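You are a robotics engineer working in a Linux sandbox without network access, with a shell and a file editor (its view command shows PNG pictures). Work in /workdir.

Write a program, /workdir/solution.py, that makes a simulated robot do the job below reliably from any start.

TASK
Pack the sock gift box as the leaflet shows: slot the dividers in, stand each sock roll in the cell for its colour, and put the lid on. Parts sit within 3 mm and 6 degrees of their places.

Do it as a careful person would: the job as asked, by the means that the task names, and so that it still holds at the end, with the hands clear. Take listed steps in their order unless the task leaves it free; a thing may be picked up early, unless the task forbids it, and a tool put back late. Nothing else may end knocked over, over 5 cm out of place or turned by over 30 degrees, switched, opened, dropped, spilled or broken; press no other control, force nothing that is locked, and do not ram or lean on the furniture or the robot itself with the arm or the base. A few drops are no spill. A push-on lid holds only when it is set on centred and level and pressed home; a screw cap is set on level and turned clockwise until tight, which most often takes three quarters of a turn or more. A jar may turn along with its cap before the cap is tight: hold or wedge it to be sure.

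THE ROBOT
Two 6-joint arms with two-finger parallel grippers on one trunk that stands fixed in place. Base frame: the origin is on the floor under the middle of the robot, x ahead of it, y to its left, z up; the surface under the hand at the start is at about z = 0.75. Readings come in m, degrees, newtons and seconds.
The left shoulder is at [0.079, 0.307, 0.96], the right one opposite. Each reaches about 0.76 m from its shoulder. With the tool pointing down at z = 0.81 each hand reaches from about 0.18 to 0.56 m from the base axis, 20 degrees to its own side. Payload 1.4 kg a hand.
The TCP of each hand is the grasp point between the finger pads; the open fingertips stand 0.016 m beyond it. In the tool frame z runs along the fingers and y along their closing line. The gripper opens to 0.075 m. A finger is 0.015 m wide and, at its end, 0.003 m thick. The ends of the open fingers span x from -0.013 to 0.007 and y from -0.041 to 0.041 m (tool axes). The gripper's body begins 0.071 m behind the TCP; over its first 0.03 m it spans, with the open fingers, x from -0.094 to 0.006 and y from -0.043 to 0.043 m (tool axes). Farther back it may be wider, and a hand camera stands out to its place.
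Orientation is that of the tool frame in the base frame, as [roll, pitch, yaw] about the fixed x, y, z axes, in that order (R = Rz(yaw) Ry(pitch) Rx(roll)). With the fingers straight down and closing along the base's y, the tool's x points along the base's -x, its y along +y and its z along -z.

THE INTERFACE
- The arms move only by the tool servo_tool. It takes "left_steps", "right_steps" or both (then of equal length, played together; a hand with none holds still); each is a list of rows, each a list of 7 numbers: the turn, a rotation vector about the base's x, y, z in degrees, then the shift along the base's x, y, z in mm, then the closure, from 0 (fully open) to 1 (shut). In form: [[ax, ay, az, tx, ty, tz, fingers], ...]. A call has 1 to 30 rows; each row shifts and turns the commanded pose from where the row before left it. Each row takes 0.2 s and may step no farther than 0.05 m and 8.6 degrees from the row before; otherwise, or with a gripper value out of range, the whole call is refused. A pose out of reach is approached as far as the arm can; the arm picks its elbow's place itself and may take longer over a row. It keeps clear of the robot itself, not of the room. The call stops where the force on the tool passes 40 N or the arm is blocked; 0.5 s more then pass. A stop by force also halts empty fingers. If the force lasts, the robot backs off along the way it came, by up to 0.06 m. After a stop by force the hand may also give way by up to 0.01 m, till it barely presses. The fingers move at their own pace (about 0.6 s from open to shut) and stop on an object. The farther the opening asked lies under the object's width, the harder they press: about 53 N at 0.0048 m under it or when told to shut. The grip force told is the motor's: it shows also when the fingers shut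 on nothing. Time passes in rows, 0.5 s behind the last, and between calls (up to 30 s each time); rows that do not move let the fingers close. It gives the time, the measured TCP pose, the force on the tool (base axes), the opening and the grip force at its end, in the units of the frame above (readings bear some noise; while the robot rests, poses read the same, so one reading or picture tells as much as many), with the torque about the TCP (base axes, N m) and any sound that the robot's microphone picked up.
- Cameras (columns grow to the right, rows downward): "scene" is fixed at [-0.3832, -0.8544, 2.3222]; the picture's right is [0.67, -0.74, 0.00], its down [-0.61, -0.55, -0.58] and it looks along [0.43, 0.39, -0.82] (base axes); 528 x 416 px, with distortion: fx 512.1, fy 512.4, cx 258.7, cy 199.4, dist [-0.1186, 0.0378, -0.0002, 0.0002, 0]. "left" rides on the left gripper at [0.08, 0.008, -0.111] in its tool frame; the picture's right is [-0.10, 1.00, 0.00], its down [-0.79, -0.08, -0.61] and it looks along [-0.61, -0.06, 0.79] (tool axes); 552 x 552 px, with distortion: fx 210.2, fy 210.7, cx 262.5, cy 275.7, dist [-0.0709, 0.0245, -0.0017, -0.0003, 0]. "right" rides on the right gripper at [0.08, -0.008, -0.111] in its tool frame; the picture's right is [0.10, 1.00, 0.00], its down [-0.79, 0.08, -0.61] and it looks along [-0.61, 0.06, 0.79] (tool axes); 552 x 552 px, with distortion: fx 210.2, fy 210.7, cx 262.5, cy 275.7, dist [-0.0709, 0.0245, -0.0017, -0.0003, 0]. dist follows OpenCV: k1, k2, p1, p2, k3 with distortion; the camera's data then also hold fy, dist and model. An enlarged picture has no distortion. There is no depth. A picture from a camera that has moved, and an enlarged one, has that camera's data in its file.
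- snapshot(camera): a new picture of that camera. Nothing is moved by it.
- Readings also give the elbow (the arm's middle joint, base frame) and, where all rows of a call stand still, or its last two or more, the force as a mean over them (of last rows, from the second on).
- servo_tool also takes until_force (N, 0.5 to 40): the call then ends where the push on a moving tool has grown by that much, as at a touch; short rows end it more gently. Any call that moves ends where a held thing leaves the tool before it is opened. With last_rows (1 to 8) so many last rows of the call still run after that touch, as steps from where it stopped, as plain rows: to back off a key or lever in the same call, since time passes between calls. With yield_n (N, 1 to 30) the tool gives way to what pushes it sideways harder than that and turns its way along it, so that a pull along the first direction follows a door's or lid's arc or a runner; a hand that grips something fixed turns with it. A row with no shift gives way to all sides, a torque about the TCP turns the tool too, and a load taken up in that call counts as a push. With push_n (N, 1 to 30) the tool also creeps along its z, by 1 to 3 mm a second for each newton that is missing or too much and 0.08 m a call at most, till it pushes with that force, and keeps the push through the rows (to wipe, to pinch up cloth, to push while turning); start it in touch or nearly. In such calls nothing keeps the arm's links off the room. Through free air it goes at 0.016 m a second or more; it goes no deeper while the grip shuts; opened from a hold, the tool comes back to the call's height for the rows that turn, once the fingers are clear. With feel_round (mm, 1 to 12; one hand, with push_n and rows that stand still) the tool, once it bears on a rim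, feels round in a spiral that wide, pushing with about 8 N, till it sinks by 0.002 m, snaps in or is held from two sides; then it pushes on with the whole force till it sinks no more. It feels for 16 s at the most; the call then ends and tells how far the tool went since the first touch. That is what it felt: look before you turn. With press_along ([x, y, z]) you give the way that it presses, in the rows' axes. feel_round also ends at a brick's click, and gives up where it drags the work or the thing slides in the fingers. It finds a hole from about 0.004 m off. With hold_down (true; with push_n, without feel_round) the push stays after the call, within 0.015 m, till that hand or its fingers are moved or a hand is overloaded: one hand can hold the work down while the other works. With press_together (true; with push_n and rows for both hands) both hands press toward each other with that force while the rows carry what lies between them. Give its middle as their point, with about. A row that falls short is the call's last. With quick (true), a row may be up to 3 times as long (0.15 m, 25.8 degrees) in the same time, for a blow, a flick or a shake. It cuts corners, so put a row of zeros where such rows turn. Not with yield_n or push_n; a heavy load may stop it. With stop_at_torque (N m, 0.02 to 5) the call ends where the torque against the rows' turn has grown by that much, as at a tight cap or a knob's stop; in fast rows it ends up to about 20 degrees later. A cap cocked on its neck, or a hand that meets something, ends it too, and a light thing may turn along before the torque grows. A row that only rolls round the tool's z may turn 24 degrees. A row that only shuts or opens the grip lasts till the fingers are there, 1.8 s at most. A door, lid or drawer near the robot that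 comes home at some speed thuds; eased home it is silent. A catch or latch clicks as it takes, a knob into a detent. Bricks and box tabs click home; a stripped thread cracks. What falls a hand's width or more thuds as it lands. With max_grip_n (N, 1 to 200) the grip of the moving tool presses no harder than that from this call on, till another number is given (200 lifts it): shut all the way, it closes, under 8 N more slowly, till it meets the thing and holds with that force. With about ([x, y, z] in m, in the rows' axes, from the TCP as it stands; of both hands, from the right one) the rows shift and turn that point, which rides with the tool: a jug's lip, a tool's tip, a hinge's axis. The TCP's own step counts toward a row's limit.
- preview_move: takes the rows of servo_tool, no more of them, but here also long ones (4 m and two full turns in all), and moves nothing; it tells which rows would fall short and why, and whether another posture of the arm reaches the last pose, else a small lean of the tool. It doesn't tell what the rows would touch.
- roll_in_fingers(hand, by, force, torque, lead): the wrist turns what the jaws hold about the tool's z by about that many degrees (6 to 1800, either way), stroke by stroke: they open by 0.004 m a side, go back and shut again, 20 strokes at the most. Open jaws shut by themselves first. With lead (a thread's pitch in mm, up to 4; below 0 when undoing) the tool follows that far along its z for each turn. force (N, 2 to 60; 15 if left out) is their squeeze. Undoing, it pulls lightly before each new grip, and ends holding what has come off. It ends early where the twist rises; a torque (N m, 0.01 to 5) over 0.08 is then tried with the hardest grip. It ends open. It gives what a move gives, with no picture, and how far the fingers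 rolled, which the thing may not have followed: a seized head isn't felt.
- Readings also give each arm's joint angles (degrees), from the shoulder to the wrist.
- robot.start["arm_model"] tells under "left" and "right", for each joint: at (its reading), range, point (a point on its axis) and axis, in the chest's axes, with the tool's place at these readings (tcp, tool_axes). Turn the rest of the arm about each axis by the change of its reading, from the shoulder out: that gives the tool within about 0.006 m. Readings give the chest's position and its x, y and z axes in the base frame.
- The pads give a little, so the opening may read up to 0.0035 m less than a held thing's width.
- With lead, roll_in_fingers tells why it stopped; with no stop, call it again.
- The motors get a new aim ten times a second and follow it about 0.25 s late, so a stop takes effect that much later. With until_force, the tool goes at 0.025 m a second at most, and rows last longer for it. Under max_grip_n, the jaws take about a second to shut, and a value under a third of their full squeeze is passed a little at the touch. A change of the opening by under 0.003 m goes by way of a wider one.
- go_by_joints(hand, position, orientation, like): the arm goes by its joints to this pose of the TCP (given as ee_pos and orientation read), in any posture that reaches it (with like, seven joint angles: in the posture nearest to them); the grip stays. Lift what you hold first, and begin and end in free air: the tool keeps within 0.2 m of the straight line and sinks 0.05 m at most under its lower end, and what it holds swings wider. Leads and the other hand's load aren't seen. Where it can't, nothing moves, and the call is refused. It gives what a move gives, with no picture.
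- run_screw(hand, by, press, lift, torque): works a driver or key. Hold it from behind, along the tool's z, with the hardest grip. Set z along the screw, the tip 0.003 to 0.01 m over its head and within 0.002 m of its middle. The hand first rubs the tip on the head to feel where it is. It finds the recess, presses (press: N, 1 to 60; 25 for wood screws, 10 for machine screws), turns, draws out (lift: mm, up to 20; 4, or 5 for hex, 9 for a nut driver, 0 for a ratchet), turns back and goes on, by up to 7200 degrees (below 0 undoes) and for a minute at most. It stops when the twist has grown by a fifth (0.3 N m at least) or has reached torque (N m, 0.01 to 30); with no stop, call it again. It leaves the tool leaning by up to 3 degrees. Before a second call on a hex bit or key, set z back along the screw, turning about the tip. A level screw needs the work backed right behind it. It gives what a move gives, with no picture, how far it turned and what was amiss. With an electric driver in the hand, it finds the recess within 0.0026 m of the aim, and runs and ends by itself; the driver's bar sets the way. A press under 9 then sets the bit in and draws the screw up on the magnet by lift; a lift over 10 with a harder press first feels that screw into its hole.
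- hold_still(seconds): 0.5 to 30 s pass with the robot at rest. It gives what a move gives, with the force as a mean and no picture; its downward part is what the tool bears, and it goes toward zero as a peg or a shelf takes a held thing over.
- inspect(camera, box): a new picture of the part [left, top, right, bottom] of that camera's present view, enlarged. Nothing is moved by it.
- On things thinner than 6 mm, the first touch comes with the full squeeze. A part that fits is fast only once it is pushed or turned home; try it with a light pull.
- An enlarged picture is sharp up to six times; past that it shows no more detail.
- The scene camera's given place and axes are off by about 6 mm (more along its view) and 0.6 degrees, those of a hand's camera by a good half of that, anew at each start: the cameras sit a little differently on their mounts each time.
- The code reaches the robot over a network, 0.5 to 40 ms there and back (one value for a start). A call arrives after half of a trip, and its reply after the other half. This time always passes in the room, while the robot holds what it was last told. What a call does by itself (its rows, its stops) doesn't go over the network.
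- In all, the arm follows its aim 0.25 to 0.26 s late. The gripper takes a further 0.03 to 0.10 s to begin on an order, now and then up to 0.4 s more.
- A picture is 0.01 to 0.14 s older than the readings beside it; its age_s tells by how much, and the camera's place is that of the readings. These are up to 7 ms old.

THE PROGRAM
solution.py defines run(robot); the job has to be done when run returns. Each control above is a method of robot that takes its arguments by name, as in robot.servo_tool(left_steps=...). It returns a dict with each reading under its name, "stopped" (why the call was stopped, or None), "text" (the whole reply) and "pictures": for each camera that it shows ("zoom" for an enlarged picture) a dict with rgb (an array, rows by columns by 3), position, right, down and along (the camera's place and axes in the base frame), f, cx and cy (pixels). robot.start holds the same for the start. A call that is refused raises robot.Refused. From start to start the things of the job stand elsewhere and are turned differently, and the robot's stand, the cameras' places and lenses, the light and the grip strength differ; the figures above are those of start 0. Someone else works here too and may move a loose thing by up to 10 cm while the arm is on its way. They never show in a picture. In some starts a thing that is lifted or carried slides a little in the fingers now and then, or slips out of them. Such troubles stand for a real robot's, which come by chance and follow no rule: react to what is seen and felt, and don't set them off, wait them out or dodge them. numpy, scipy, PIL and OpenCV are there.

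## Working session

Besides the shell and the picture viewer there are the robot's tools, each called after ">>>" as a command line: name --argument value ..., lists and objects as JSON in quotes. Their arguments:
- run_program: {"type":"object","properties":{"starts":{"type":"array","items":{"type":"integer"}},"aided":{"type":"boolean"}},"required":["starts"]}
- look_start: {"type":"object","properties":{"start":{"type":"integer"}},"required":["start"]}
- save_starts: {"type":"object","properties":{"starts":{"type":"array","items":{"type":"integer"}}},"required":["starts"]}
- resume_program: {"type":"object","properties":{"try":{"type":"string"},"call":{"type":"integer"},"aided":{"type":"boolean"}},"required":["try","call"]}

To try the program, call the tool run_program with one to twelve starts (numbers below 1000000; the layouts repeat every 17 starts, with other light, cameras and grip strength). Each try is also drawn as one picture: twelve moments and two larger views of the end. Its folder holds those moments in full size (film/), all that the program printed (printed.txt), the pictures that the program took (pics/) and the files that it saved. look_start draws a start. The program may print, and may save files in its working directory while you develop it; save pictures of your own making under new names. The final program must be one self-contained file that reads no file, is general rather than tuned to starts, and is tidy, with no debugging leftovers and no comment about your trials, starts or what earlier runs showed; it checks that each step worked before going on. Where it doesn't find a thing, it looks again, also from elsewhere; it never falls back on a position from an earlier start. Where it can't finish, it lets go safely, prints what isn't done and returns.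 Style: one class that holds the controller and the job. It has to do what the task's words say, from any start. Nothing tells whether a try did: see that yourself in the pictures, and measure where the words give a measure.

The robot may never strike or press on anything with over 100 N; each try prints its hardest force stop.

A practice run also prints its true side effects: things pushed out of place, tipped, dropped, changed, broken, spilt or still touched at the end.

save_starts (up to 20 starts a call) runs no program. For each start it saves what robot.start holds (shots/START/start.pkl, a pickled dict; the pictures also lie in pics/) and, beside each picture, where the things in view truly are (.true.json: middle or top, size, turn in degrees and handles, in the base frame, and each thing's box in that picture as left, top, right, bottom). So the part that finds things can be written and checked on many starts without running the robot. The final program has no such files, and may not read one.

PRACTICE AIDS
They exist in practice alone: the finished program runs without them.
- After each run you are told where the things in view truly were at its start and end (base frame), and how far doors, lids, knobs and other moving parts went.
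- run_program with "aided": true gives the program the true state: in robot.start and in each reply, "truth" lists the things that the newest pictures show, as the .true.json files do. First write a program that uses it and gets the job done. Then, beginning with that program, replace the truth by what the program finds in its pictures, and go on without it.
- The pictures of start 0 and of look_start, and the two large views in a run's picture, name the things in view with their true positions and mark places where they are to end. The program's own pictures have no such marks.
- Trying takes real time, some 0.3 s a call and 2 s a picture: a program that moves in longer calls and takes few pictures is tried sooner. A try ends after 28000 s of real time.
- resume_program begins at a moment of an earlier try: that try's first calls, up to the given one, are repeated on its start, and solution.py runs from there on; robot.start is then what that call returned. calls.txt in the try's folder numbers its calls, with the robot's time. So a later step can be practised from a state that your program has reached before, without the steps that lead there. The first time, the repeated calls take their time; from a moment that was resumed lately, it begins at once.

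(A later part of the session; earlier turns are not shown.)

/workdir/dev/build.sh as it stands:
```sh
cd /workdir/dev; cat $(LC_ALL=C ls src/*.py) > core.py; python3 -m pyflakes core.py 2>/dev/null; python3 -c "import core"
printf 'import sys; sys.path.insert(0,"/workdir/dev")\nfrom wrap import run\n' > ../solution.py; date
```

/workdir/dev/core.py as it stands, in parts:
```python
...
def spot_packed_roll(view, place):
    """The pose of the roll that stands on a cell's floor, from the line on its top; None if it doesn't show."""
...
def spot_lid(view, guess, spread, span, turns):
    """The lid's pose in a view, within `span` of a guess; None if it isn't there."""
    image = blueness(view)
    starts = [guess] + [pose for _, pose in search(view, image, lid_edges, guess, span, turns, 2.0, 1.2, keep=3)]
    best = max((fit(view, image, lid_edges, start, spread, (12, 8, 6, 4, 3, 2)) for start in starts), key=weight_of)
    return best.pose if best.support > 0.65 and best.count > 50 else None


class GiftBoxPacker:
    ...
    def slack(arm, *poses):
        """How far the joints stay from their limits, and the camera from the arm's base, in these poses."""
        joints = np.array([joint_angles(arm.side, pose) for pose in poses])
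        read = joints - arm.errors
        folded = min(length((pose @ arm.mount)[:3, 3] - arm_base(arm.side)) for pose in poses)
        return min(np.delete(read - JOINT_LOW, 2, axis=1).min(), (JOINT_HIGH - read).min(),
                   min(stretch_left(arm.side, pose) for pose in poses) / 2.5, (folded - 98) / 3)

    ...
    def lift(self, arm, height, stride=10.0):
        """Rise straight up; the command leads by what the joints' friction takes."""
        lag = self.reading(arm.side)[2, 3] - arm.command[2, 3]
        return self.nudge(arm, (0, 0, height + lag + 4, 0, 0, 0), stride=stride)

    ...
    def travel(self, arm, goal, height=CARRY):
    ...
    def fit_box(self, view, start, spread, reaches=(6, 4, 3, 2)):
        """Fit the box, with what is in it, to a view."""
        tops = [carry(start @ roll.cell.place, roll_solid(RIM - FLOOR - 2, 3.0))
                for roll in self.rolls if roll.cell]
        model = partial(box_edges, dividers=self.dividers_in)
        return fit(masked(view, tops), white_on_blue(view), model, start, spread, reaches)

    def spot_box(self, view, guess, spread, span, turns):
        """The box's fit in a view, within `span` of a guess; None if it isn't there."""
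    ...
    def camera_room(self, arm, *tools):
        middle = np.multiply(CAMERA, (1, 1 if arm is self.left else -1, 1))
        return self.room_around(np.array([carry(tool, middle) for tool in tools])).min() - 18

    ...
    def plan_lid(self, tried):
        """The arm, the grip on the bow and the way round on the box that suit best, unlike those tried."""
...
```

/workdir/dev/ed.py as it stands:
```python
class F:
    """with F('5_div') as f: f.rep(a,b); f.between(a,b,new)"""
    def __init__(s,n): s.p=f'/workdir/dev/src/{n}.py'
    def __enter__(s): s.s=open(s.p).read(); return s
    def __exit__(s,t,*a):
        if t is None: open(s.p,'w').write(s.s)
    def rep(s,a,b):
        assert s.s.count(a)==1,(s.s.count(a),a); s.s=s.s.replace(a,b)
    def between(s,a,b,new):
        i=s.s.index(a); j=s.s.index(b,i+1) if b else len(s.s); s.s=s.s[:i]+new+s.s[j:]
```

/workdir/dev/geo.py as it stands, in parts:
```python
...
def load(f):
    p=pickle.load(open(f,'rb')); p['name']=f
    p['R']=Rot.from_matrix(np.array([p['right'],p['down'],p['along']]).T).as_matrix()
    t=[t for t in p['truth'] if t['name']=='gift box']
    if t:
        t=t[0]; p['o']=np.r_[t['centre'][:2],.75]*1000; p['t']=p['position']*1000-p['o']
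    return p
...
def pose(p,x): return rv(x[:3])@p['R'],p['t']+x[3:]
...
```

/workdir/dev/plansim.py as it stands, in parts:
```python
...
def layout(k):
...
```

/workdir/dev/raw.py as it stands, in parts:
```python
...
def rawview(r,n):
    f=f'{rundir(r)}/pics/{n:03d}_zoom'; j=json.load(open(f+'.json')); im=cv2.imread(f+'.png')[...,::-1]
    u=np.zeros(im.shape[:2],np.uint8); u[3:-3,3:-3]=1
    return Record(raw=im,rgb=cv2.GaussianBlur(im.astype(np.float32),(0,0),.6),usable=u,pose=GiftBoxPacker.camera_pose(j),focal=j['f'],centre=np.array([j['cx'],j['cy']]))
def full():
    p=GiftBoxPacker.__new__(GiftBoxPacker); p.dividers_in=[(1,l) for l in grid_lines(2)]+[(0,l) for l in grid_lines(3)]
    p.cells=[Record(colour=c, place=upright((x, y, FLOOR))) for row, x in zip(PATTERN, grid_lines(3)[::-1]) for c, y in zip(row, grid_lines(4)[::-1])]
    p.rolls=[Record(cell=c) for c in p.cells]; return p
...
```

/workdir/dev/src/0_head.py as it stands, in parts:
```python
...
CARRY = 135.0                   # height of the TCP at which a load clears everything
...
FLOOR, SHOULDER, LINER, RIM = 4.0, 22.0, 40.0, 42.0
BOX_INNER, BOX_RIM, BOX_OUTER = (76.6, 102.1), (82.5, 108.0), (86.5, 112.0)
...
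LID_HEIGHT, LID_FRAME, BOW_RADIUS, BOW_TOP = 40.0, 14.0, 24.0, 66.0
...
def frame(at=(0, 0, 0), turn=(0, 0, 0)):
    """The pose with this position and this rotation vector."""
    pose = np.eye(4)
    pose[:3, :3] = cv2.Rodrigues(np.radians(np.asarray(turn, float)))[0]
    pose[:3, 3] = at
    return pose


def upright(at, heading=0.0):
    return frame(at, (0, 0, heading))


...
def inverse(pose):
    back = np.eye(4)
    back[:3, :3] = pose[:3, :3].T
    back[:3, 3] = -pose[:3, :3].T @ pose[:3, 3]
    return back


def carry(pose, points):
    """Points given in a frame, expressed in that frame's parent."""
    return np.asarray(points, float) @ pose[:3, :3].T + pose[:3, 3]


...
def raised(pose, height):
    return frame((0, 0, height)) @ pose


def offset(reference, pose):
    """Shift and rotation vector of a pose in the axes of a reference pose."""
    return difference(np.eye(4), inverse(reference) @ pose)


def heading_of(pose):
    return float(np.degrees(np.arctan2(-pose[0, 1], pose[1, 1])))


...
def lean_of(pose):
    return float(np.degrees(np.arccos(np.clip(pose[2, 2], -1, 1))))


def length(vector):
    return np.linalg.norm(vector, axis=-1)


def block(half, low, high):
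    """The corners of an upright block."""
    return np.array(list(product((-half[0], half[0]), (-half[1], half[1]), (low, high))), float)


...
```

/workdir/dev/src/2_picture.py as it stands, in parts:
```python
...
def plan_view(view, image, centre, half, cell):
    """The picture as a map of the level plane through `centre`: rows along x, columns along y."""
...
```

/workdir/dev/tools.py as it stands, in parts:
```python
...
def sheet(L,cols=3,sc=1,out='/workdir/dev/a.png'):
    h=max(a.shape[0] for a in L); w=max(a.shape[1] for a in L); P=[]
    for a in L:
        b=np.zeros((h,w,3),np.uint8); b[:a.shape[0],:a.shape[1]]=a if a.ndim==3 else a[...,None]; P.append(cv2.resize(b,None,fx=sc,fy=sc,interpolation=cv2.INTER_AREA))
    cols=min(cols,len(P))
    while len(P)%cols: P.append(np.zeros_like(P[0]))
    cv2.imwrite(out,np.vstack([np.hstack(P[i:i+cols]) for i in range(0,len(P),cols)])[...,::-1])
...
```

View /workdir/dev/a.png

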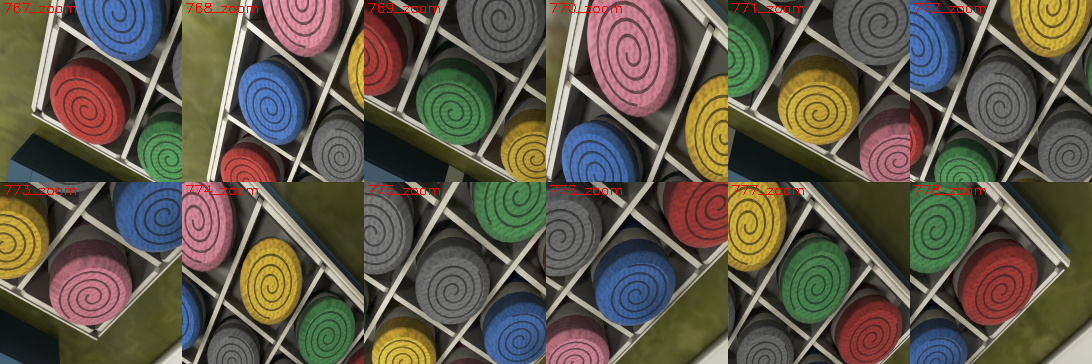

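```bash
cd /workdir/dev; cat > raw2.py <<'E'
from raw import *
r=sys.argv[1]; p=full(); ns=list(map(int,sys.argv[4:]))
v=rawview(r,ns[0]); b=p.spot_box(v,upright((float(sys.argv[2]),float(sys.argv[3]),750)),(15,15,10,4,4,5),40,range(-8,9,2))
for _ in range(3): b=max([b]+[p.fit_box(v,b.pose@frame(np.random.randn(3)*4,np.random.randn(3)*2),(15,15,10,4,4,5),(12,9,6,4,3,2)) for k in range(12)],key=weight_of)
print(b.support)
for n in ns:
    v=rawview(r,n); o=[]
    for c in p.cells:
        q=spot_packed_roll(v,b.pose@c.place)
        o.append(c.colour[:3]+('-' if q is None else '(%.1f,%.1f,%.0f)'%(*offset(b.pose@c.place,q@frame((0,0,52)))[:2],heading_of(q))))
    l=spot_lid(v,b.pose@frame((0,0,45)),(8,8,16,4,4,3),40,range(-8,9,2))
    print(n,*[o[i] for i in (0,4,5,6,7,8,9)],None if l is None else offset(b.pose,l).round(1))
E
python3 raw2.py 020_start1007 440 -100 782 800 803 807 811 815 817 833;  python3 raw2.py 020_start1005 490 -100 911 929 932 936 938 954; python3 raw.py 020_start1005 490 -100 896
```

```text
0.9846153846153847
782 pin(0.1,1.3,-99) blu(-0.2,0.8,144) gre(-0.7,0.4,66) gre(-0.6,0.5,125) blu(0.0,0.8,-61) red(-0.5,1.0,59) gre(-1.0,0.3,-110) None
800 pin- blu- gre(-1.5,0.4,66) gre(-1.2,0.4,126) blu- red- gre(-1.8,0.1,-109) [-5.6 -4.  65.8 -0.9  1.1  0.3]
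803 pin- blu- gre(-1.5,0.4,65) gre(-1.2,0.4,125) blu(-0.4,0.7,-59) red- gre- None
807 pin- blu- gre(-1.4,0.4,66) gre(-1.2,0.5,129) blu- red- gre(-1.7,0.1,-112) [-1.3 -1.2 49.9 -0.5  0.1  0.1]
811 pin(-0.7,1.2,-79) blu- gre(-1.5,0.5,65) gre- blu- red- gre(-1.8,0.2,-110) [-1.8  1.3 49.2  0.2 -0.   0.5]
815 pin(-0.7,1.2,-75) blu- gre(-1.5,0.5,65) gre- blu- red- gre(-1.8,0.3,-107) [-2.7  1.1 48.6  0.1  0.2  0.4]
817 pin- blu- gre(-1.5,0.5,66) gre(-1.3,0.5,127) blu- red- gre(-1.8,0.2,-112) [-0.4  0.9 49.   0.2 -0.   0.3]
833 pin(-0.7,1.5,-100) blu(-5.0,1.1,143) gre(-1.5,0.5,66) gre- blu(-0.4,0.8,-60) red(-1.4,0.9,59) gre(-1.8,0.1,-109) None
0.9710144927536232
911 pin(-0.6,1.1,-93) blu(-0.9,1.6,42) gre(-0.5,0.9,-65) gre(-0.7,0.1,127) blu(-1.0,-0.3,135) red(-0.6,1.0,-89) gre(-0.8,0.8,-128) None
929 pin- blu- gre- gre- blu- red- gre- None
932 pin- blu- gre(-0.7,1.2,-65) gre(-0.7,0.2,129) blu- red- gre(-0.8,1.0,-134) [-6.3 -5.2 65.9 -0.7  1.2  0.1]
936 pin- blu- gre(-0.7,1.1,-62) gre- blu- red- gre(-0.9,0.9,-136) [-2.4 -0.3 53.2 -0.1  0.4  0. ]
938 pin- blu- gre(-0.6,1.2,-65) gre- blu- red- gre(-0.9,1.0,-137) [ 0.2  0.6 51.   0.1 -0.1  0. ]
954 pin(-1.0,1.7,-93) blu(-3.9,2.3,41) gre(-0.6,1.2,-70) gre- blu- red(-0.6,1.3,-92) gre(-0.8,1.0,-126) None
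896 0.99 pin(-0.0,0.6) yel(1.0,0.5) gre(-0.3,0.1) red(-0.3,-0.8) blu(-0.4,1.3) gre(-0.1,0.5) gre(-0.3,-0.4) blu(-0.7,-1.0) red(-0.3,0.8) gre(-0.5,0.5) yel(-0.5,-0.4) pin(-0.8,0.1)
```

```bash
cd /workdir/dev; cat > raw3.py <<'E'
from raw import *
L=[]
for r,x,y,ns in (('020_start1007',440,-100,(782,800,805,811,817,833)),('020_start1005',490,-100,(911,929,934,936,938,954))):
    p=full(); np.random.seed(1)
    v=rawview(r,ns[0]); b=p.spot_box(v,upright((x,y,750)),(15,15,10,4,4,5),40,range(-8,9,2))
    for _ in range(3): b=max([b]+[p.fit_box(v,b.pose@frame(np.random.randn(3)*4,np.random.randn(3)*2),(15,15,10,4,4,5),(12,9,6,4,3,2)) for k in range(12)],key=weight_of)
    for n in ns:
        v=rawview(r,n); c=carry(b.pose,(0,66,56)); im=plan_view(v,(v.raw*1.5).clip(0,255).astype(np.uint8),c,(150,100),0.4)[0].copy()
        for k in range(0,301,25): cv2.line(im,(0,k),(8,k),(255,255,0),1)
        for k in (150-52,150,150+52): cv2.line(im,(0,k),(200,k),(255,0,255),1)
        cv2.putText(im,str(n),(14,16),0,.5,(255,255,0),1); L.append(im)
sheet(L,6)
E
rm -f a.png; python3 raw3.py
```

```text
(no output)
```

View /workdir/dev/a.png

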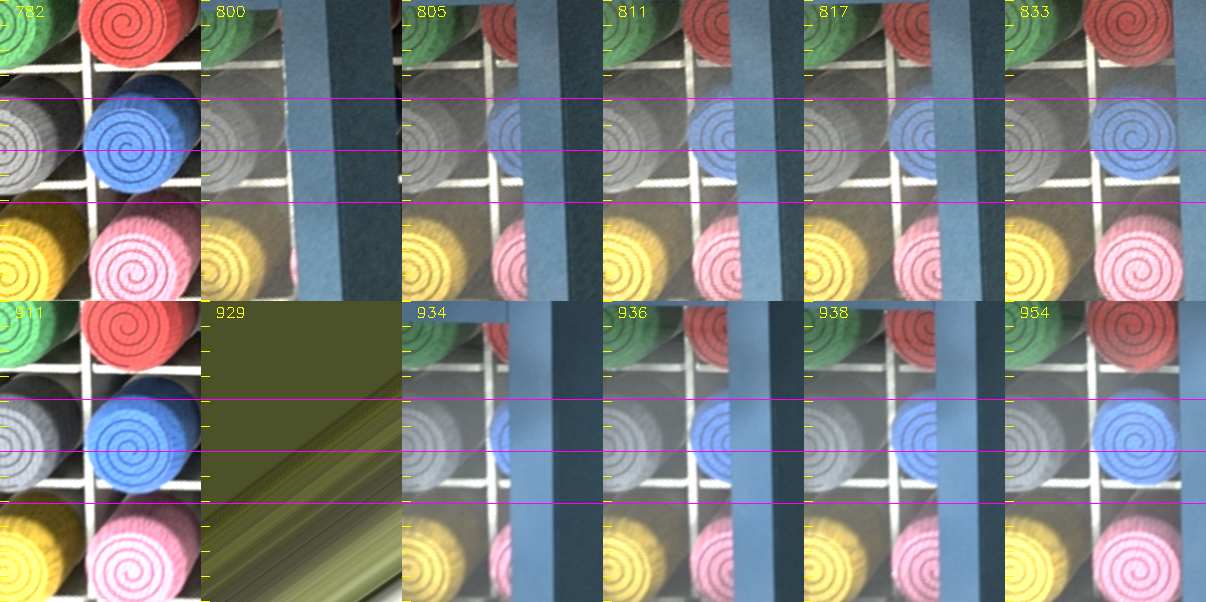

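```bash
cd /workdir/dev; bash build.sh
```

```text
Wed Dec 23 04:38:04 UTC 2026
```

>>> run_program --starts '[1005,1007,1001,1012]' --aided true

```text
start 1005: the program ran to its end; ended at 913 s after 927 calls; force stops 0; side effects: none; picture: runs/021_start1005/film.png
truly, at the start (base frame, m): gift box middle [0.49, -0.1, 0.771], turned -90.0 degrees; long divider middle [0.54, -0.415, 0.772], turned -90.0 degrees; long divider middle [0.58, -0.415, 0.772], turned -90.0 degrees; short divider middle [0.42, -0.415, 0.772], turned -90.0 degrees; short divider middle [0.46, -0.415, 0.772], turned -90.0 degrees; short divider middle [0.5, -0.415, 0.772], turned -90.0 degrees; pink sock roll middle [0.5, 0.113, 0.78], turned -90.0 degrees; yellow sock roll middle [0.434, 0.423, 0.776], turned -87.0 degrees; green sock roll middle [0.571, 0.249, 0.78], turned -16.0 degrees; red sock roll middle [0.417, 0.287, 0.781], turned -157.0 degrees; blue sock roll middle [0.5, 0.249, 0.78], turned 58.0 degrees; grey sock roll middle [0.743, 0.061, 0.776], turned -64.0 degrees; grey sock roll middle [0.429, 0.113, 0.78], turned 132.0 degrees; blue sock roll middle [0.571, 0.317, 0.78], turned 169.0 degrees; red sock roll middle [0.552, 0.388, 0.776], turned -56.0 degrees; green sock roll middle [0.5, 0.181, 0.78], turned -117.0 degrees
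truly, at the end (base frame, m): gift box middle [0.49, -0.101, 0.771], turned -90.0 degrees; long divider middle [0.465, -0.1, 0.772], turned 90.0 degrees; long divider middle [0.516, -0.101, 0.772], turned 90.0 degrees; short divider middle [0.49, -0.101, 0.772], turned 0.0 degrees; short divider middle [0.49, -0.049, 0.772], turned 180.0 degrees; short divider middle [0.491, -0.152, 0.772], turned 0.0 degrees; pink sock roll middle [0.542, -0.023, 0.78], turned -112.0 degrees; yellow sock roll middle [0.438, -0.126, 0.78], turned -152.0 degrees; green sock roll middle [0.542, -0.126, 0.78], turned -51.0 degrees; red sock roll middle [0.542, -0.179, 0.78], turned 145.0 degrees; blue sock roll middle [0.491, -0.024, 0.78], turned 26.0 degrees; grey sock roll middle [0.491, -0.074, 0.78], turned -86.0 degrees; grey sock roll middle [0.49, -0.127, 0.78], turned 114.0 degrees; blue sock roll middle [0.49, -0.178, 0.78], turned 120.0 degrees; red sock roll middle [0.439, -0.024, 0.78], turned -105.0 degrees; green sock roll middle [0.439, -0.075, 0.78], turned -146.0 degrees
The gift box is packed and closed.

start 1007: the program ran to its end; ended at 760 s after 769 calls; force stops 0; side effects: none; picture: runs/021_start1007/film.png
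truly, at the start (base frame, m): gift box middle [0.44, -0.1, 0.771], turned -90.0 degrees; long divider middle [0.49, -0.415, 0.772], turned -90.0 degrees; long divider middle [0.53, -0.415, 0.772], turned -90.0 degrees; short divider middle [0.37, -0.415, 0.772], turned -90.0 degrees; short divider middle [0.41, -0.415, 0.772], turned -90.0 degrees; short divider middle [0.45, -0.415, 0.772], turned -90.0 degrees; pink sock roll middle [0.45, 0.113, 0.78], turned -90.0 degrees; yellow sock roll middle [0.379, 0.181, 0.78], turned -53.0 degrees; green sock roll middle [0.4, 0.389, 0.776], turned -56.0 degrees; red sock roll middle [0.545, 0.384, 0.776], turned 105.0 degrees; blue sock roll middle [0.48, 0.387, 0.776], turned -10.0 degrees; grey sock roll middle [0.652, 0.086, 0.776], turned 79.0 degrees; grey sock roll middle [0.379, 0.113, 0.78], turned 132.0 degrees; blue sock roll middle [0.482, 0.248, 0.78], turned 166.0 degrees; red sock roll middle [0.379, 0.249, 0.78], turned -154.0 degrees; green sock roll middle [0.45, 0.181, 0.78], turned -117.0 degrees
truly, at the end (base frame, m): gift box middle [0.44, -0.097, 0.771], turned -90.0 degrees; long divider middle [0.465, -0.097, 0.772], turned 90.0 degrees; long divider middle [0.414, -0.097, 0.772], turned 90.0 degrees; short divider middle [0.44, -0.046, 0.772], turned 0.0 degrees; short divider middle [0.44, -0.097, 0.772], turned 0.0 degrees; short divider middle [0.44, -0.148, 0.772], turned 0.0 degrees; pink sock roll middle [0.49, -0.019, 0.78], turned -110.0 degrees; yellow sock roll middle [0.388, -0.123, 0.78], turned -75.0 degrees; green sock roll middle [0.492, -0.123, 0.78], turned -115.0 degrees; red sock roll middle [0.388, -0.02, 0.78], turned 51.0 degrees; blue sock roll middle [0.438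, -0.02, 0.78], turned -61.0 degrees; grey sock roll middle [0.439, -0.122, 0.78], turned 51.0 degrees; grey sock roll middle [0.439, -0.071, 0.78], turned 116.0 degrees; blue sock roll middle [0.441, -0.174, 0.78], turned 122.0 degrees; red sock roll middle [0.493, -0.173, 0.78], turned 168.0 degrees; green sock roll middle [0.388, -0.072, 0.78], turned -149.0 degrees
The gift box is packed and closed.

start 1001: the program ran to its end; ended at 820 s after 837 calls; force stops 0; side effects: none; picture: runs/021_start1001/film.png
truly, at the start (base frame, m): gift box middle [0.34, -0.1, 0.771], turned -90.0 degrees; long divider middle [0.39, -0.415, 0.772], turned -90.0 degrees; long divider middle [0.43, -0.415, 0.772], turned -90.0 degrees; short divider middle [0.27, -0.415, 0.772], turned -90.0 degrees; short divider middle [0.31, -0.415, 0.772], turned -90.0 degrees; short divider middle [0.35, -0.415, 0.772], turned -90.0 degrees; pink sock roll middle [0.408, 0.451, 0.776], turned -94.0 degrees; yellow sock roll middle [0.279, 0.181, 0.78], turned -53.0 degrees; green sock roll middle [0.588, 0.06, 0.776], turned -13.0 degrees; red sock roll middle [0.294, 0.385, 0.776], turned -3.0 degrees; blue sock roll middle [0.35, 0.249, 0.78], turned 58.0 degrees; grey sock roll middle [0.381, 0.384, 0.776], turned 76.0 degrees; grey sock roll middle [0.279, 0.113, 0.78], turned 132.0 degrees; blue sock roll middle [0.421, 0.317, 0.78], turned 169.0 degrees; red sock roll middle [0.279, 0.249, 0.78], turned -154.0 degrees; green sock roll middle [0.35, 0.181, 0.78], turned -117.0 degrees
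truly, at the end (base frame, m): gift box middle [0.339, -0.096, 0.771], turned -90.0 degrees; long divider middle [0.364, -0.096, 0.772], turned 90.0 degrees; long divider middle [0.313, -0.096, 0.772], turned 90.0 degrees; short divider middle [0.339, -0.096, 0.772], turned 0.0 degrees; short divider middle [0.339, -0.045, 0.772], turned 0.0 degrees; short divider middle [0.338, -0.147, 0.772], turned 0.0 degrees; pink sock roll middle [0.391, -0.02, 0.78], turned -172.0 degrees; yellow sock roll middle [0.288, -0.121, 0.78], turned -147.0 degrees; green sock roll middle [0.287, -0.07, 0.78], turned -36.0 degrees; red sock roll middle [0.391, -0.172, 0.78], turned -100.0 degrees; blue sock roll middle [0.339, -0.018, 0.78], turned 19.0 degrees; grey sock roll middle [0.339, -0.122, 0.78], turned 14.0 degrees; grey sock roll middle [0.339, -0.069, 0.78], turned 110.0 degrees; blue sock roll middle [0.339, -0.174, 0.78], turned 129.0 degrees; red sock roll middle [0.288, -0.018, 0.78], turned -150.0 degrees; green sock roll middle [0.389, -0.122, 0.78], turned -147.0 degrees
The gift box is packed and closed.

start 1012: the program ran to its end; ended at 824 s after 790 calls; force stops 0; side effects: none; picture: runs/021_start1012/film.png
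truly, at the start (base frame, m): gift box middle [0.44, -0.15, 0.771], turned -90.0 degrees; long divider middle [0.49, -0.465, 0.772], turned -90.0 degrees; long divider middle [0.53, -0.465, 0.772], turned -90.0 degrees; short divider middle [0.37, -0.465, 0.772], turned -90.0 degrees; short divider middle [0.41, -0.465, 0.772], turned -90.0 degrees; short divider middle [0.45, -0.465, 0.772], turned -90.0 degrees; pink sock roll middle [0.45, 0.063, 0.78], turned -90.0 degrees; yellow sock roll middle [0.321, 0.339, 0.776], turned 134.0 degrees; green sock roll middle [0.521, 0.199, 0.78], turned -16.0 degrees; red sock roll middle [0.379, 0.267, 0.78], turned 21.0 degrees; blue sock roll middle [0.45, 0.199, 0.78], turned 58.0 degrees; grey sock roll middle [0.521, 0.063, 0.78], turned 95.0 degrees; grey sock roll middle [0.379, 0.063, 0.78], turned 132.0 degrees; blue sock roll middle [0.498, 0.364, 0.776], turned 30.0 degrees; red sock roll middle [0.379, 0.199, 0.78], turned -154.0 degrees; green sock roll middle [0.642, 0.026, 0.776], turned 62.0 degrees
truly, at the end (base frame, m): gift box middle [0.44, -0.152, 0.771], turned -90.0 degrees; long divider middle [0.466, -0.152, 0.772], turned 90.0 degrees; long divider middle [0.415, -0.151, 0.772], turned 90.0 degrees; short divider middle [0.44, -0.151, 0.772], turned 0.0 degrees; short divider middle [0.441, -0.1, 0.772], turned 0.0 degrees; short divider middle [0.44, -0.203, 0.772], turned 0.0 degrees; pink sock roll middle [0.388, -0.23, 0.78], turned -122.0 degrees; yellow sock roll middle [0.388, -0.176, 0.78], turned 81.0 degrees; green sock roll middle [0.491, -0.177, 0.78], turned -60.0 degrees; red sock roll middle [0.388, -0.074, 0.78], turned -21.0 degrees; blue sock roll middle [0.439, -0.229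, 0.78], turned 19.0 degrees; grey sock roll middle [0.44, -0.126, 0.78], turned 75.0 degrees; grey sock roll middle [0.44, -0.179, 0.78], turned 121.0 degrees; blue sock roll middle [0.44, -0.074, 0.78], turned -22.0 degrees; red sock roll middle [0.491, -0.23, 0.78], turned 157.0 degrees; green sock roll middle [0.388, -0.126, 0.78], turned 36.0 degrees
The gift box is packed and closed.
```

```bash
cd /workdir/dev; for s in 1007 1005; do awk '/>> close_box/{p=1} p' ../runs/021_start$s/log.txt | grep -v " look " | cut -c1-260 | awk '/ guide /{exit}1'; echo; done
```

```text
#727 >> close_box
#727 plan right 4.9 43.0 18.52
  #728 t708.1 r n19 d [-224.9 -409.7    3.5] at [ 235.6 -503.2  948.8] F [1.0, 0.3, -0.7] op 0.0 g 36.3
#728 >> stand_by left
  #729 t711.8 l n16 d [ 130.4 -410.4    0. ] at [381.7  89.7 954.4] F [-1.1, 1.2, 0.1] op 0.0 g 39.0
#730 box [-1.7  2.8 -1.8  0.5  0.2 -0.2] 0.98 119 [0.2 0.3 0.3 0.1 0.1 0.1]
#730 >> take_lid right .
  #731 t717.7 r n26 d [410.9 395.  -86.1] at [ 644.9 -106.6  867.8] F [-0.6, -0.2, 0.0] op 74.6 g 0.0
#732 hover [-1.6  6.8  0.3  0.1 -0.   0.2]
  #733 t718.9 r n3 d [ -1.6   4.  -12. ] at [ 643.5 -104.8  855.7] F [-5.7, -1.7, -0.1] op 74.6 g 0.0
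  #734 t719.8 r n2 d [-0.5  2.5 -9.4] at [ 643.3 -102.6  847.4] F [0.3, -0.9, 0.3] op 74.6 g 0.0
#735 hover [-0.2  0.6 -0.3  0.2 -0.   0.1]
  #736 t721.1 r n3 d [ -0.6   1.  -12. ] at [ 643.7 -101.6  836.5] F [0.7, -0.1, 0.8] op 74.6 g 0.0
  #737 t722.2 r n3 d [ -0.9   0.2 -12. ] at [ 642.7 -101.1  823.5] F [0.4, 0.2, 0.6] op 74.6 g 0.0
  #738 t723.3 r n3 d [ -0.1  -0.2 -12. ] at [ 641.4 -101.   810. ] F [1.4, -0.7, 1.5] op 74.6 g 0.1
  #739 t724.2 r n2 d [ 0.9 -0.3 -9.1] at [ 641.9 -101.   800.7] F [-0.3, -0.4, -0.3] op 74.6 g 0.1
  #740 t725.1 r n2 d [ 0.5 -0.3  0.3] at [ 642.  -101.2  800.5] F [-0.9, 0.2, 0.0] op 74.6 g 0.0
  #741 t726.1 r n1 d [0. 0. 0.] at [ 642.8 -101.1  799.5] F [-1.7, -0.3, 0.1] op 57.6 g 0.0
  #742 t728.2 r n7 d [0. 0. 0.] at [ 643.  -101.3  799.9] F [1.4, 0.2, 0.8] op 40.1 g 50.7
  #743 t729.7 r n5 d [ 0.   0.  26.1] at [ 637.5 -103.2  810.2] F [-0.3, -0.9, -1.0] op 40.1 g 50.8
#744 held [-1.2 -0.   0.8  0.1  0.1 -0.1] 40.1
#744 >> put_lid right . . .
  #745 t732.5 r n11 d [-204.9   -2.8   46.2] at [ 434.9 -103.3  864.6] F [0.8, 0.9, -0.5] op 40.1 g 51.1
  #745 TRUE pink [490, -19, 780] y-110 t0; blue [438, -20, 780] y-61 t0
#746 under [ 0.2  0.3 -0.  -0.  -0.   0. ] 1.0 54
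#746 lid [-4.1 -1.3 63.8 -1.1  0.8  0.5]
#747 under [ 0. -0.  0. -0. -0. -0.] 0.98 53
#747 lid [-4.2 -1.1 63.9 -1.   0.9  0.5]

#882 >> close_box
#882 plan right 0.57 52.0 37.24
  #883 t857.8 r n19 d [-267.1 -403.7    3.7] at [ 243.9 -499.6  949.4] F [0.8, -0.6, 0.1] op 48.6 g 0.1
#883 >> stand_by left
  #884 t861.7 l n17 d [ 186.3 -413.    -0.9] at [429.6  85.8 943.4] F [-2.0, 0.4, -0.3] op 0.0 g 38.7
#885 box [-1.2  4.3 -2.1  0.4  0.2 -0.1] 0.97 116 [0.2 0.3 0.4 0.2 0.2 0.1]
#885 >> take_lid right .
  #886 t867.8 r n27 d [448.8 390.8 -84.1] at [ 690.1 -111.2  871.4] F [-1.2, -0.2, 0.0] op 74.5 g 0.1
#887 hover [-0.2  5.2  0.1  0.1  0.   0.1]
  #888 t869.1 r n3 d [ -0.1   5.9 -12. ] at [ 690.1 -104.8  859.9] F [-3.2, -1.2, 0.3] op 74.5 g 0.0
  #889 t870.2 r n3 d [ -0.1   0.7 -12. ] at [ 690.  -103.3  847.5] F [0.4, 0.4, 0.2] op 74.5 g 0.1
#890 hover [-0.2  0.2  0.   0.1 -0.1  0.1]
  #891 t871.5 r n3 d [ -0.3  -0.4 -12. ] at [ 689.  -103.8  836.7] F [-1.5, -1.1, 0.2] op 74.5 g 0.1
  #892 t872.6 r n3 d [  0.4  -0.  -12. ] at [ 690.2 -103.   823.2] F [0.5, 0.1, -0.1] op 74.5 g 0.0
  #893 t873.7 r n3 d [ -0.6  -0.7 -12. ] at [ 689.6 -103.3  809.2] F [-1.1, -0.9, 0.8] op 74.5 g 0.1
  #894 t874.6 r n2 d [-0.1 -0.5 -7.2] at [ 690.4 -103.   806.1] F [0.2, -0.5, 0.2] op 74.5 g 0.1
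  #895 t875.6 r n2 d [-0.7 -0.7 -4.1] at [ 688.7 -104.9  801.3] F [5.8, 1.4, -0.7] op 74.5 g 0.1
  #896 t876.5 r n2 d [0.6 0.8 0.7] at [ 689.1 -104.2  799. ] F [-2.1, -0.5, 1.0] op 74.5 g 0.1
  #897 t877.4 r n2 d [0.3 0.3 3.1] at [ 689.5 -103.7  800.8] F [1.1, 0.3, -0.7] op 74.5 g 0.0
  #898 t878.4 r n1 d [0. 0. 0.] at [ 688.5 -103.7  799.4] F [1.3, 0.4, -0.3] op 57.6 g 0.1
  #899 t880.5 r n7 d [0. 0. 0.] at [ 688.7 -103.7  799.6] F [-1.0, -0.3, -1.0] op 40.3 g 50.8
  #900 t882.0 r n5 d [ 0.  0. 26.] at [ 683.2 -105.4  811.4] F [0.2, -0.7, -1.9] op 40.3 g 51.0
#901 held [-0.3  0.1  1.7  0.1  0.1 -0.1] 40.3
#901 >> put_lid right . . .
  #902 t884.8 r n11 d [-205.7   -3.6   45.2] at [ 480.4 -107.3  866.3] F [0.5, -0.6, -1.0] op 40.3 g 50.8
#903 under [-0.3  0.1  0.   0.  -0.  -0. ] 0.98 56
#903 lid [-4.9 -1.9 67.4 -0.6  1.2  0.2]
#904 under [ 0.  0.  0.  0. -0.  0.] 0.98 56
#904 lid [-4.9 -1.9 67.5 -0.6  1.2  0.2]
```

```bash
cd /workdir/dev; cat > graze.py <<'E'
"""things that moved between two looks without being held"""
from tools import *
for D in sorted(sum((glob.glob(f'/workdir/runs/{a}_*') for a in sys.argv[1:]),[])):
    prev=None; out=[]
    for f in sorted(glob.glob(D+'/v*.pkl')):
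        d=pickle.load(open(f,'rb')); T=d['truth']
        if not T: continue
        st=d['self']['state']; tcp=[np.array(st[s+'_ee_pos'])*1000 for s in('left','right')]
        cur=[(t['name'],np.array(t['centre'])*1000,t['yaw']) for t in T]
        n=int(f[-8:-4])
        if prev is None: prev=[[*c,n] for c in cur]; continue
        ch=[]
        for name,c,y in cur:
            k=[p for p in prev if p[0]==name]
            if not k: prev.append([name,c,y,n]); continue
            p=min(k,key=lambda p:length(p[1]-c)); dd=c-p[1]
            if length(dd)>30: prev.append([name,c,y,n]); continue
            near=min(length((t-c)[:2])+max(0,t[2]-c[2]-110) for t in tcp)<(32 if 'roll' in name else 0)
            if length(dd)>1.9 and not near and 'divider' not in name and c[2]<783 and p[1][2]<783: ch.append((name[:5],dd,p[3]))
            p[1:]=c,y,n
        if ch:
            b=[c for c in ch if c[0]=='gift ']
            out.append(f"#{n}{d['by'][:7]}:"+' '.join(f"{a}({x[0]:.0f},{x[1]:.0f}){'' if n-m<12 else '@%d'%m}" for a,x,m in (b or ch)))
    print(D[-12:],*out)
E
python3 graze.py 019 021
```

```text
/019_start68
/019_start69
/019_start70
/019_start71 #184held_di:gift (2,0) #205held_di:gift (2,-1)
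/019_start72
/019_start73
/019_start74
/019_start75 #110look_at:gift (-1,2)@90 #265held_ro:yello(3,0)
/019_start76 #69look_at:gift (-1,3)@49 #113look_at:gift (0,3)@93
/019_start79
/019_start81 #69look_at:gift (0,2)@49 #443look_at:gift (0,-2)
/019_start82 #113look_at:gift (-1,2)@95
21_start1001 #101look_at:gift (-1,2)@84
21_start1005
21_start1007 #112look_at:gift (-1,2)@92
21_start1012
```

```bash
cd /workdir/dev; cat > cells.py <<'E'
"""final true offsets per cell, against what the last review judged"""
from tools import *
import re
from collections import defaultdict
def boxframe(T):
    b=[x for x in T if x['name']=='gift box'][0]; c0=np.array(b['centre'][:2])*1000
    D=[x for x in T if 'divider' in x['name']]
    yaw=np.mean([(x['yaw']+45)%90-45 for x in D+[b]]); a=np.radians(yaw); R=np.array([[np.cos(a),np.sin(a)],[-np.sin(a),np.cos(a)]])
    e=[np.zeros(2)]
    for x in D:
        q=R@(np.array(x['centre'][:2])*1000-c0); nom=(np.sign(q[0])*25.5,0) if 'long' in x['name'] else (0,np.round(q[1]/51)*51); e.append(q-nom)
    return c0+R.T@np.mean(e,0),R
if __name__=='__main__':
  S=defaultdict(list)
  for D in sorted(sum((glob.glob(f'/workdir/runs/{a}_*') for a in sys.argv[1:]),[])):
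    if 'packed and closed' not in open(D+'/printed.txt').read(): continue
    T=None
    for f in sorted(glob.glob(D+'/v*.pkl'))[::-1][:150]:
        t=pickle.load(open(f,'rb'))['truth']
        if t and len(t)==16: T=t; break
    c0,R=boxframe(T)
    for x in T:
        if 'roll' in x['name']:
            q=R@(np.array(x['centre'][:2])*1000-c0); nom=np.round((q-(0,25.5))/51)*51+(0,25.5); S[tuple(nom+0)].append(q-nom)
  for k in sorted(S,reverse=True): A=np.array(S[k]); print(np.array(k),len(A),A.mean(0),A.std(0),'max',length(A).max().round(1))
  A=length(np.vstack(list(S.values()))); print(len(A),np.sort(A)[-12:])
E
python3 cells.py 018 019 021
```

```text
[51.  76.5] 14 [0.12 0.68] [0.71 0.65] max 1.7
[51.  25.5] 5 [-0.18 -0.05] [0.65 0.52] max 1.4
[ 51.  -25.5] 22 [ 0.24 -0.53] [0.73 0.78] max 2.7
[ 51.  -76.5] 22 [ 0.64 -0.62] [0.83 0.7 ] max 2.2
[ 0.  76.5] 22 [-0.1   0.81] [0.58 0.65] max 1.9
[ 0.  25.5] 22 [-0.2   0.44] [0.61 0.59] max 1.5
[  0.  -25.5] 22 [-0.21 -0.42] [0.49 0.74] max 2.0
[  0.  -76.5] 22 [ 0.01 -0.61] [0.8  0.64] max 1.7
[-51.   76.5] 22 [-0.6   0.86] [0.58 0.44] max 2.4
[-51.   25.5] 22 [-0.65  0.31] [0.48 0.54] max 1.5
[-51.  -25.5] 17 [-0.75  0.02] [0.59 0.58] max 1.7
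[-51.  -76.5] 8 [-0.52 -1.07] [0.53 0.54] max 2.4
220 [1.9  1.95 2.03 2.03 2.03 2.17 2.17 2.22 2.39 2.4  2.59 2.71]
```

```bash
cd /workdir/dev; cat > e.py <<'E'
from ed import F
with F('3_motion') as f:
    f.rep("upright((x * 1.005, y * 1.005, FLOOR))","upright((x, y, FLOOR))")
with F('7_lid') as f:
    f.rep("raised(end, 65) for end in ends","raised(end, 100) for end in ends")
    f.rep("self.travel(arm, raised(self.box @ place, clear + 30) @ inverse(held))","self.travel(arm, raised(self.box @ place, clear + 36) @ inverse(held), CARRY + 30)")
    f.rep("self.travel(arm, raised(arm.taken_at, 80))","self.travel(arm, raised(arm.taken_at, 100), CARRY + 30)")
    f.rep("""        arm.load = carry(held, block(BOX_OUTER, 0, LID_HEIGHT))
""","""        arm.load = carry(held, block(BOX_OUTER, 0, LID_HEIGHT))
        self.lift(arm, 50)
""")
E
python3 e.py; bash build.sh; cat > t3.py <<'E'
from plansim import *
for k in range(17):
    p=layout(k); p.rolls=[Record(cell=c) for c in p.cells]; l=p.plan_lid([]); ends=(p.lid@l.grip,p.box@l.place@l.grip)
    print(k,p.box[:2,3],l.arm.side,round(180-lean_of(l.grip)),round(heading_of(l.grip)),'merit',round(l.merit,1),'slack',[round(p.slack(l.arm,raised(ends[0],h)),1) for h in (0,65,115)],'cam',round(p.camera_room(l.arm,*ends),1))
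E
python3 t3.py; for d in ../runs/01[3789]_* ../runs/021_*; do grep -o "gift box \[[^]]*\]" $d/log.txt | sed 's/[^0-9 -]//g' | awk -v d=$d 'NR==1{x=$1;y=$2}{m=sqrt(($1-x)^2+($2-y)^2); if(m>M)M=m}END{if(M>15)print d,M}'; done
```

```text
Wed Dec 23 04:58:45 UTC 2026
0 [ 390. -200.] right 25 11 merit 6.7 slack [np.float64(19.2), np.float64(12.5), np.float64(5.3)] cam 56.2
1 [ 390. -200.] right 25 11 merit 6.7 slack [np.float64(19.2), np.float64(12.5), np.float64(5.3)] cam 56.2
2 [ 490. -100.] right 52 37 merit 0.6 slack [np.float64(11.7), np.float64(8.2), np.float64(3.2)] cam 4.0
3 [490. -50.] right 52 41 merit -4.9 slack [np.float64(5.1), np.float64(1.7), np.float64(-3.1)] cam 4.0
4 [ 440. -100.] right 43 19 merit 4.9 slack [np.float64(20.9), np.float64(15.9), np.float64(9.8)] cam 13.3
5 [390.   0.] left 40 -29 merit 5.2 slack [np.float64(17.9), np.float64(12.6), np.float64(6.3)] cam 20.9
6 [ 490. -150.] right 46 13 merit 1.6 slack [np.float64(12.0), np.float64(7.7), np.float64(2.2)] cam 5.6
7 [340.   0.] left 31 -32 merit 6.1 slack [np.float64(19.5), np.float64(13.3), np.float64(6.3)] cam 39.6
8 [ 440. -150.] right 40 14 merit 5.2 slack [np.float64(21.7), np.float64(16.3), np.float64(9.9)] cam 20.9
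9 [ 440. -150.] right 40 14 merit 5.2 slack [np.float64(21.7), np.float64(16.3), np.float64(9.9)] cam 20.9
10 [390. -50.] right 37 25 merit 5.5 slack [np.float64(22.0), np.float64(16.2), np.float64(9.5)] cam 28.3
11 [ 490. -100.] right 52 37 merit 0.6 slack [np.float64(11.7), np.float64(8.2), np.float64(3.2)] cam 4.0
12 [ 390. -150.] right 28 16 merit 6.4 slack [np.float64(20.0), np.float64(13.5), np.float64(6.4)] cam 49.5
13 [ 490. -150.] right 46 13 merit 1.6 slack [np.float64(12.0), np.float64(7.7), np.float64(2.2)] cam 5.6
14 [340.   0.] left 31 -32 merit 6.1 slack [np.float64(19.5), np.float64(13.3), np.float64(6.3)] cam 39.6
15 [ 340. -100.] right 22 22 merit 7.0 slack [np.float64(21.6), np.float64(14.7), np.float64(7.2)] cam 39.5
16 [340. -50.] right 25 27 merit 6.7 slack [np.float64(18.6), np.float64(12.0), np.float64(4.8)] cam 40.6
../runs/013_start25 111.4
../runs/013_start30 67.2086
../runs/017_start36 322.256
../runs/018_start56 15.2315
```

```bash
cd /workdir/dev; cat > e.py <<'E'
from ed import F
with F('7_lid') as f:
    f.rep("raised(end, 100) for end in ends","raised(end, 80) for end in ends")
    f.rep("        self.lift(arm, 50)\n","")
    f.s=f.s.replace("CARRY + 30","LID_CARRY")
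with F('0_head') as f:
    f.rep("CARRY = 135.0                   # height of the TCP at which a load clears everything","CARRY, LID_CARRY = 135.0, 168.0  # heights of the TCP at which a roll and the lid clear everything")
E
python3 e.py; bash build.sh
```

```text
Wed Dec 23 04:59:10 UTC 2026
```

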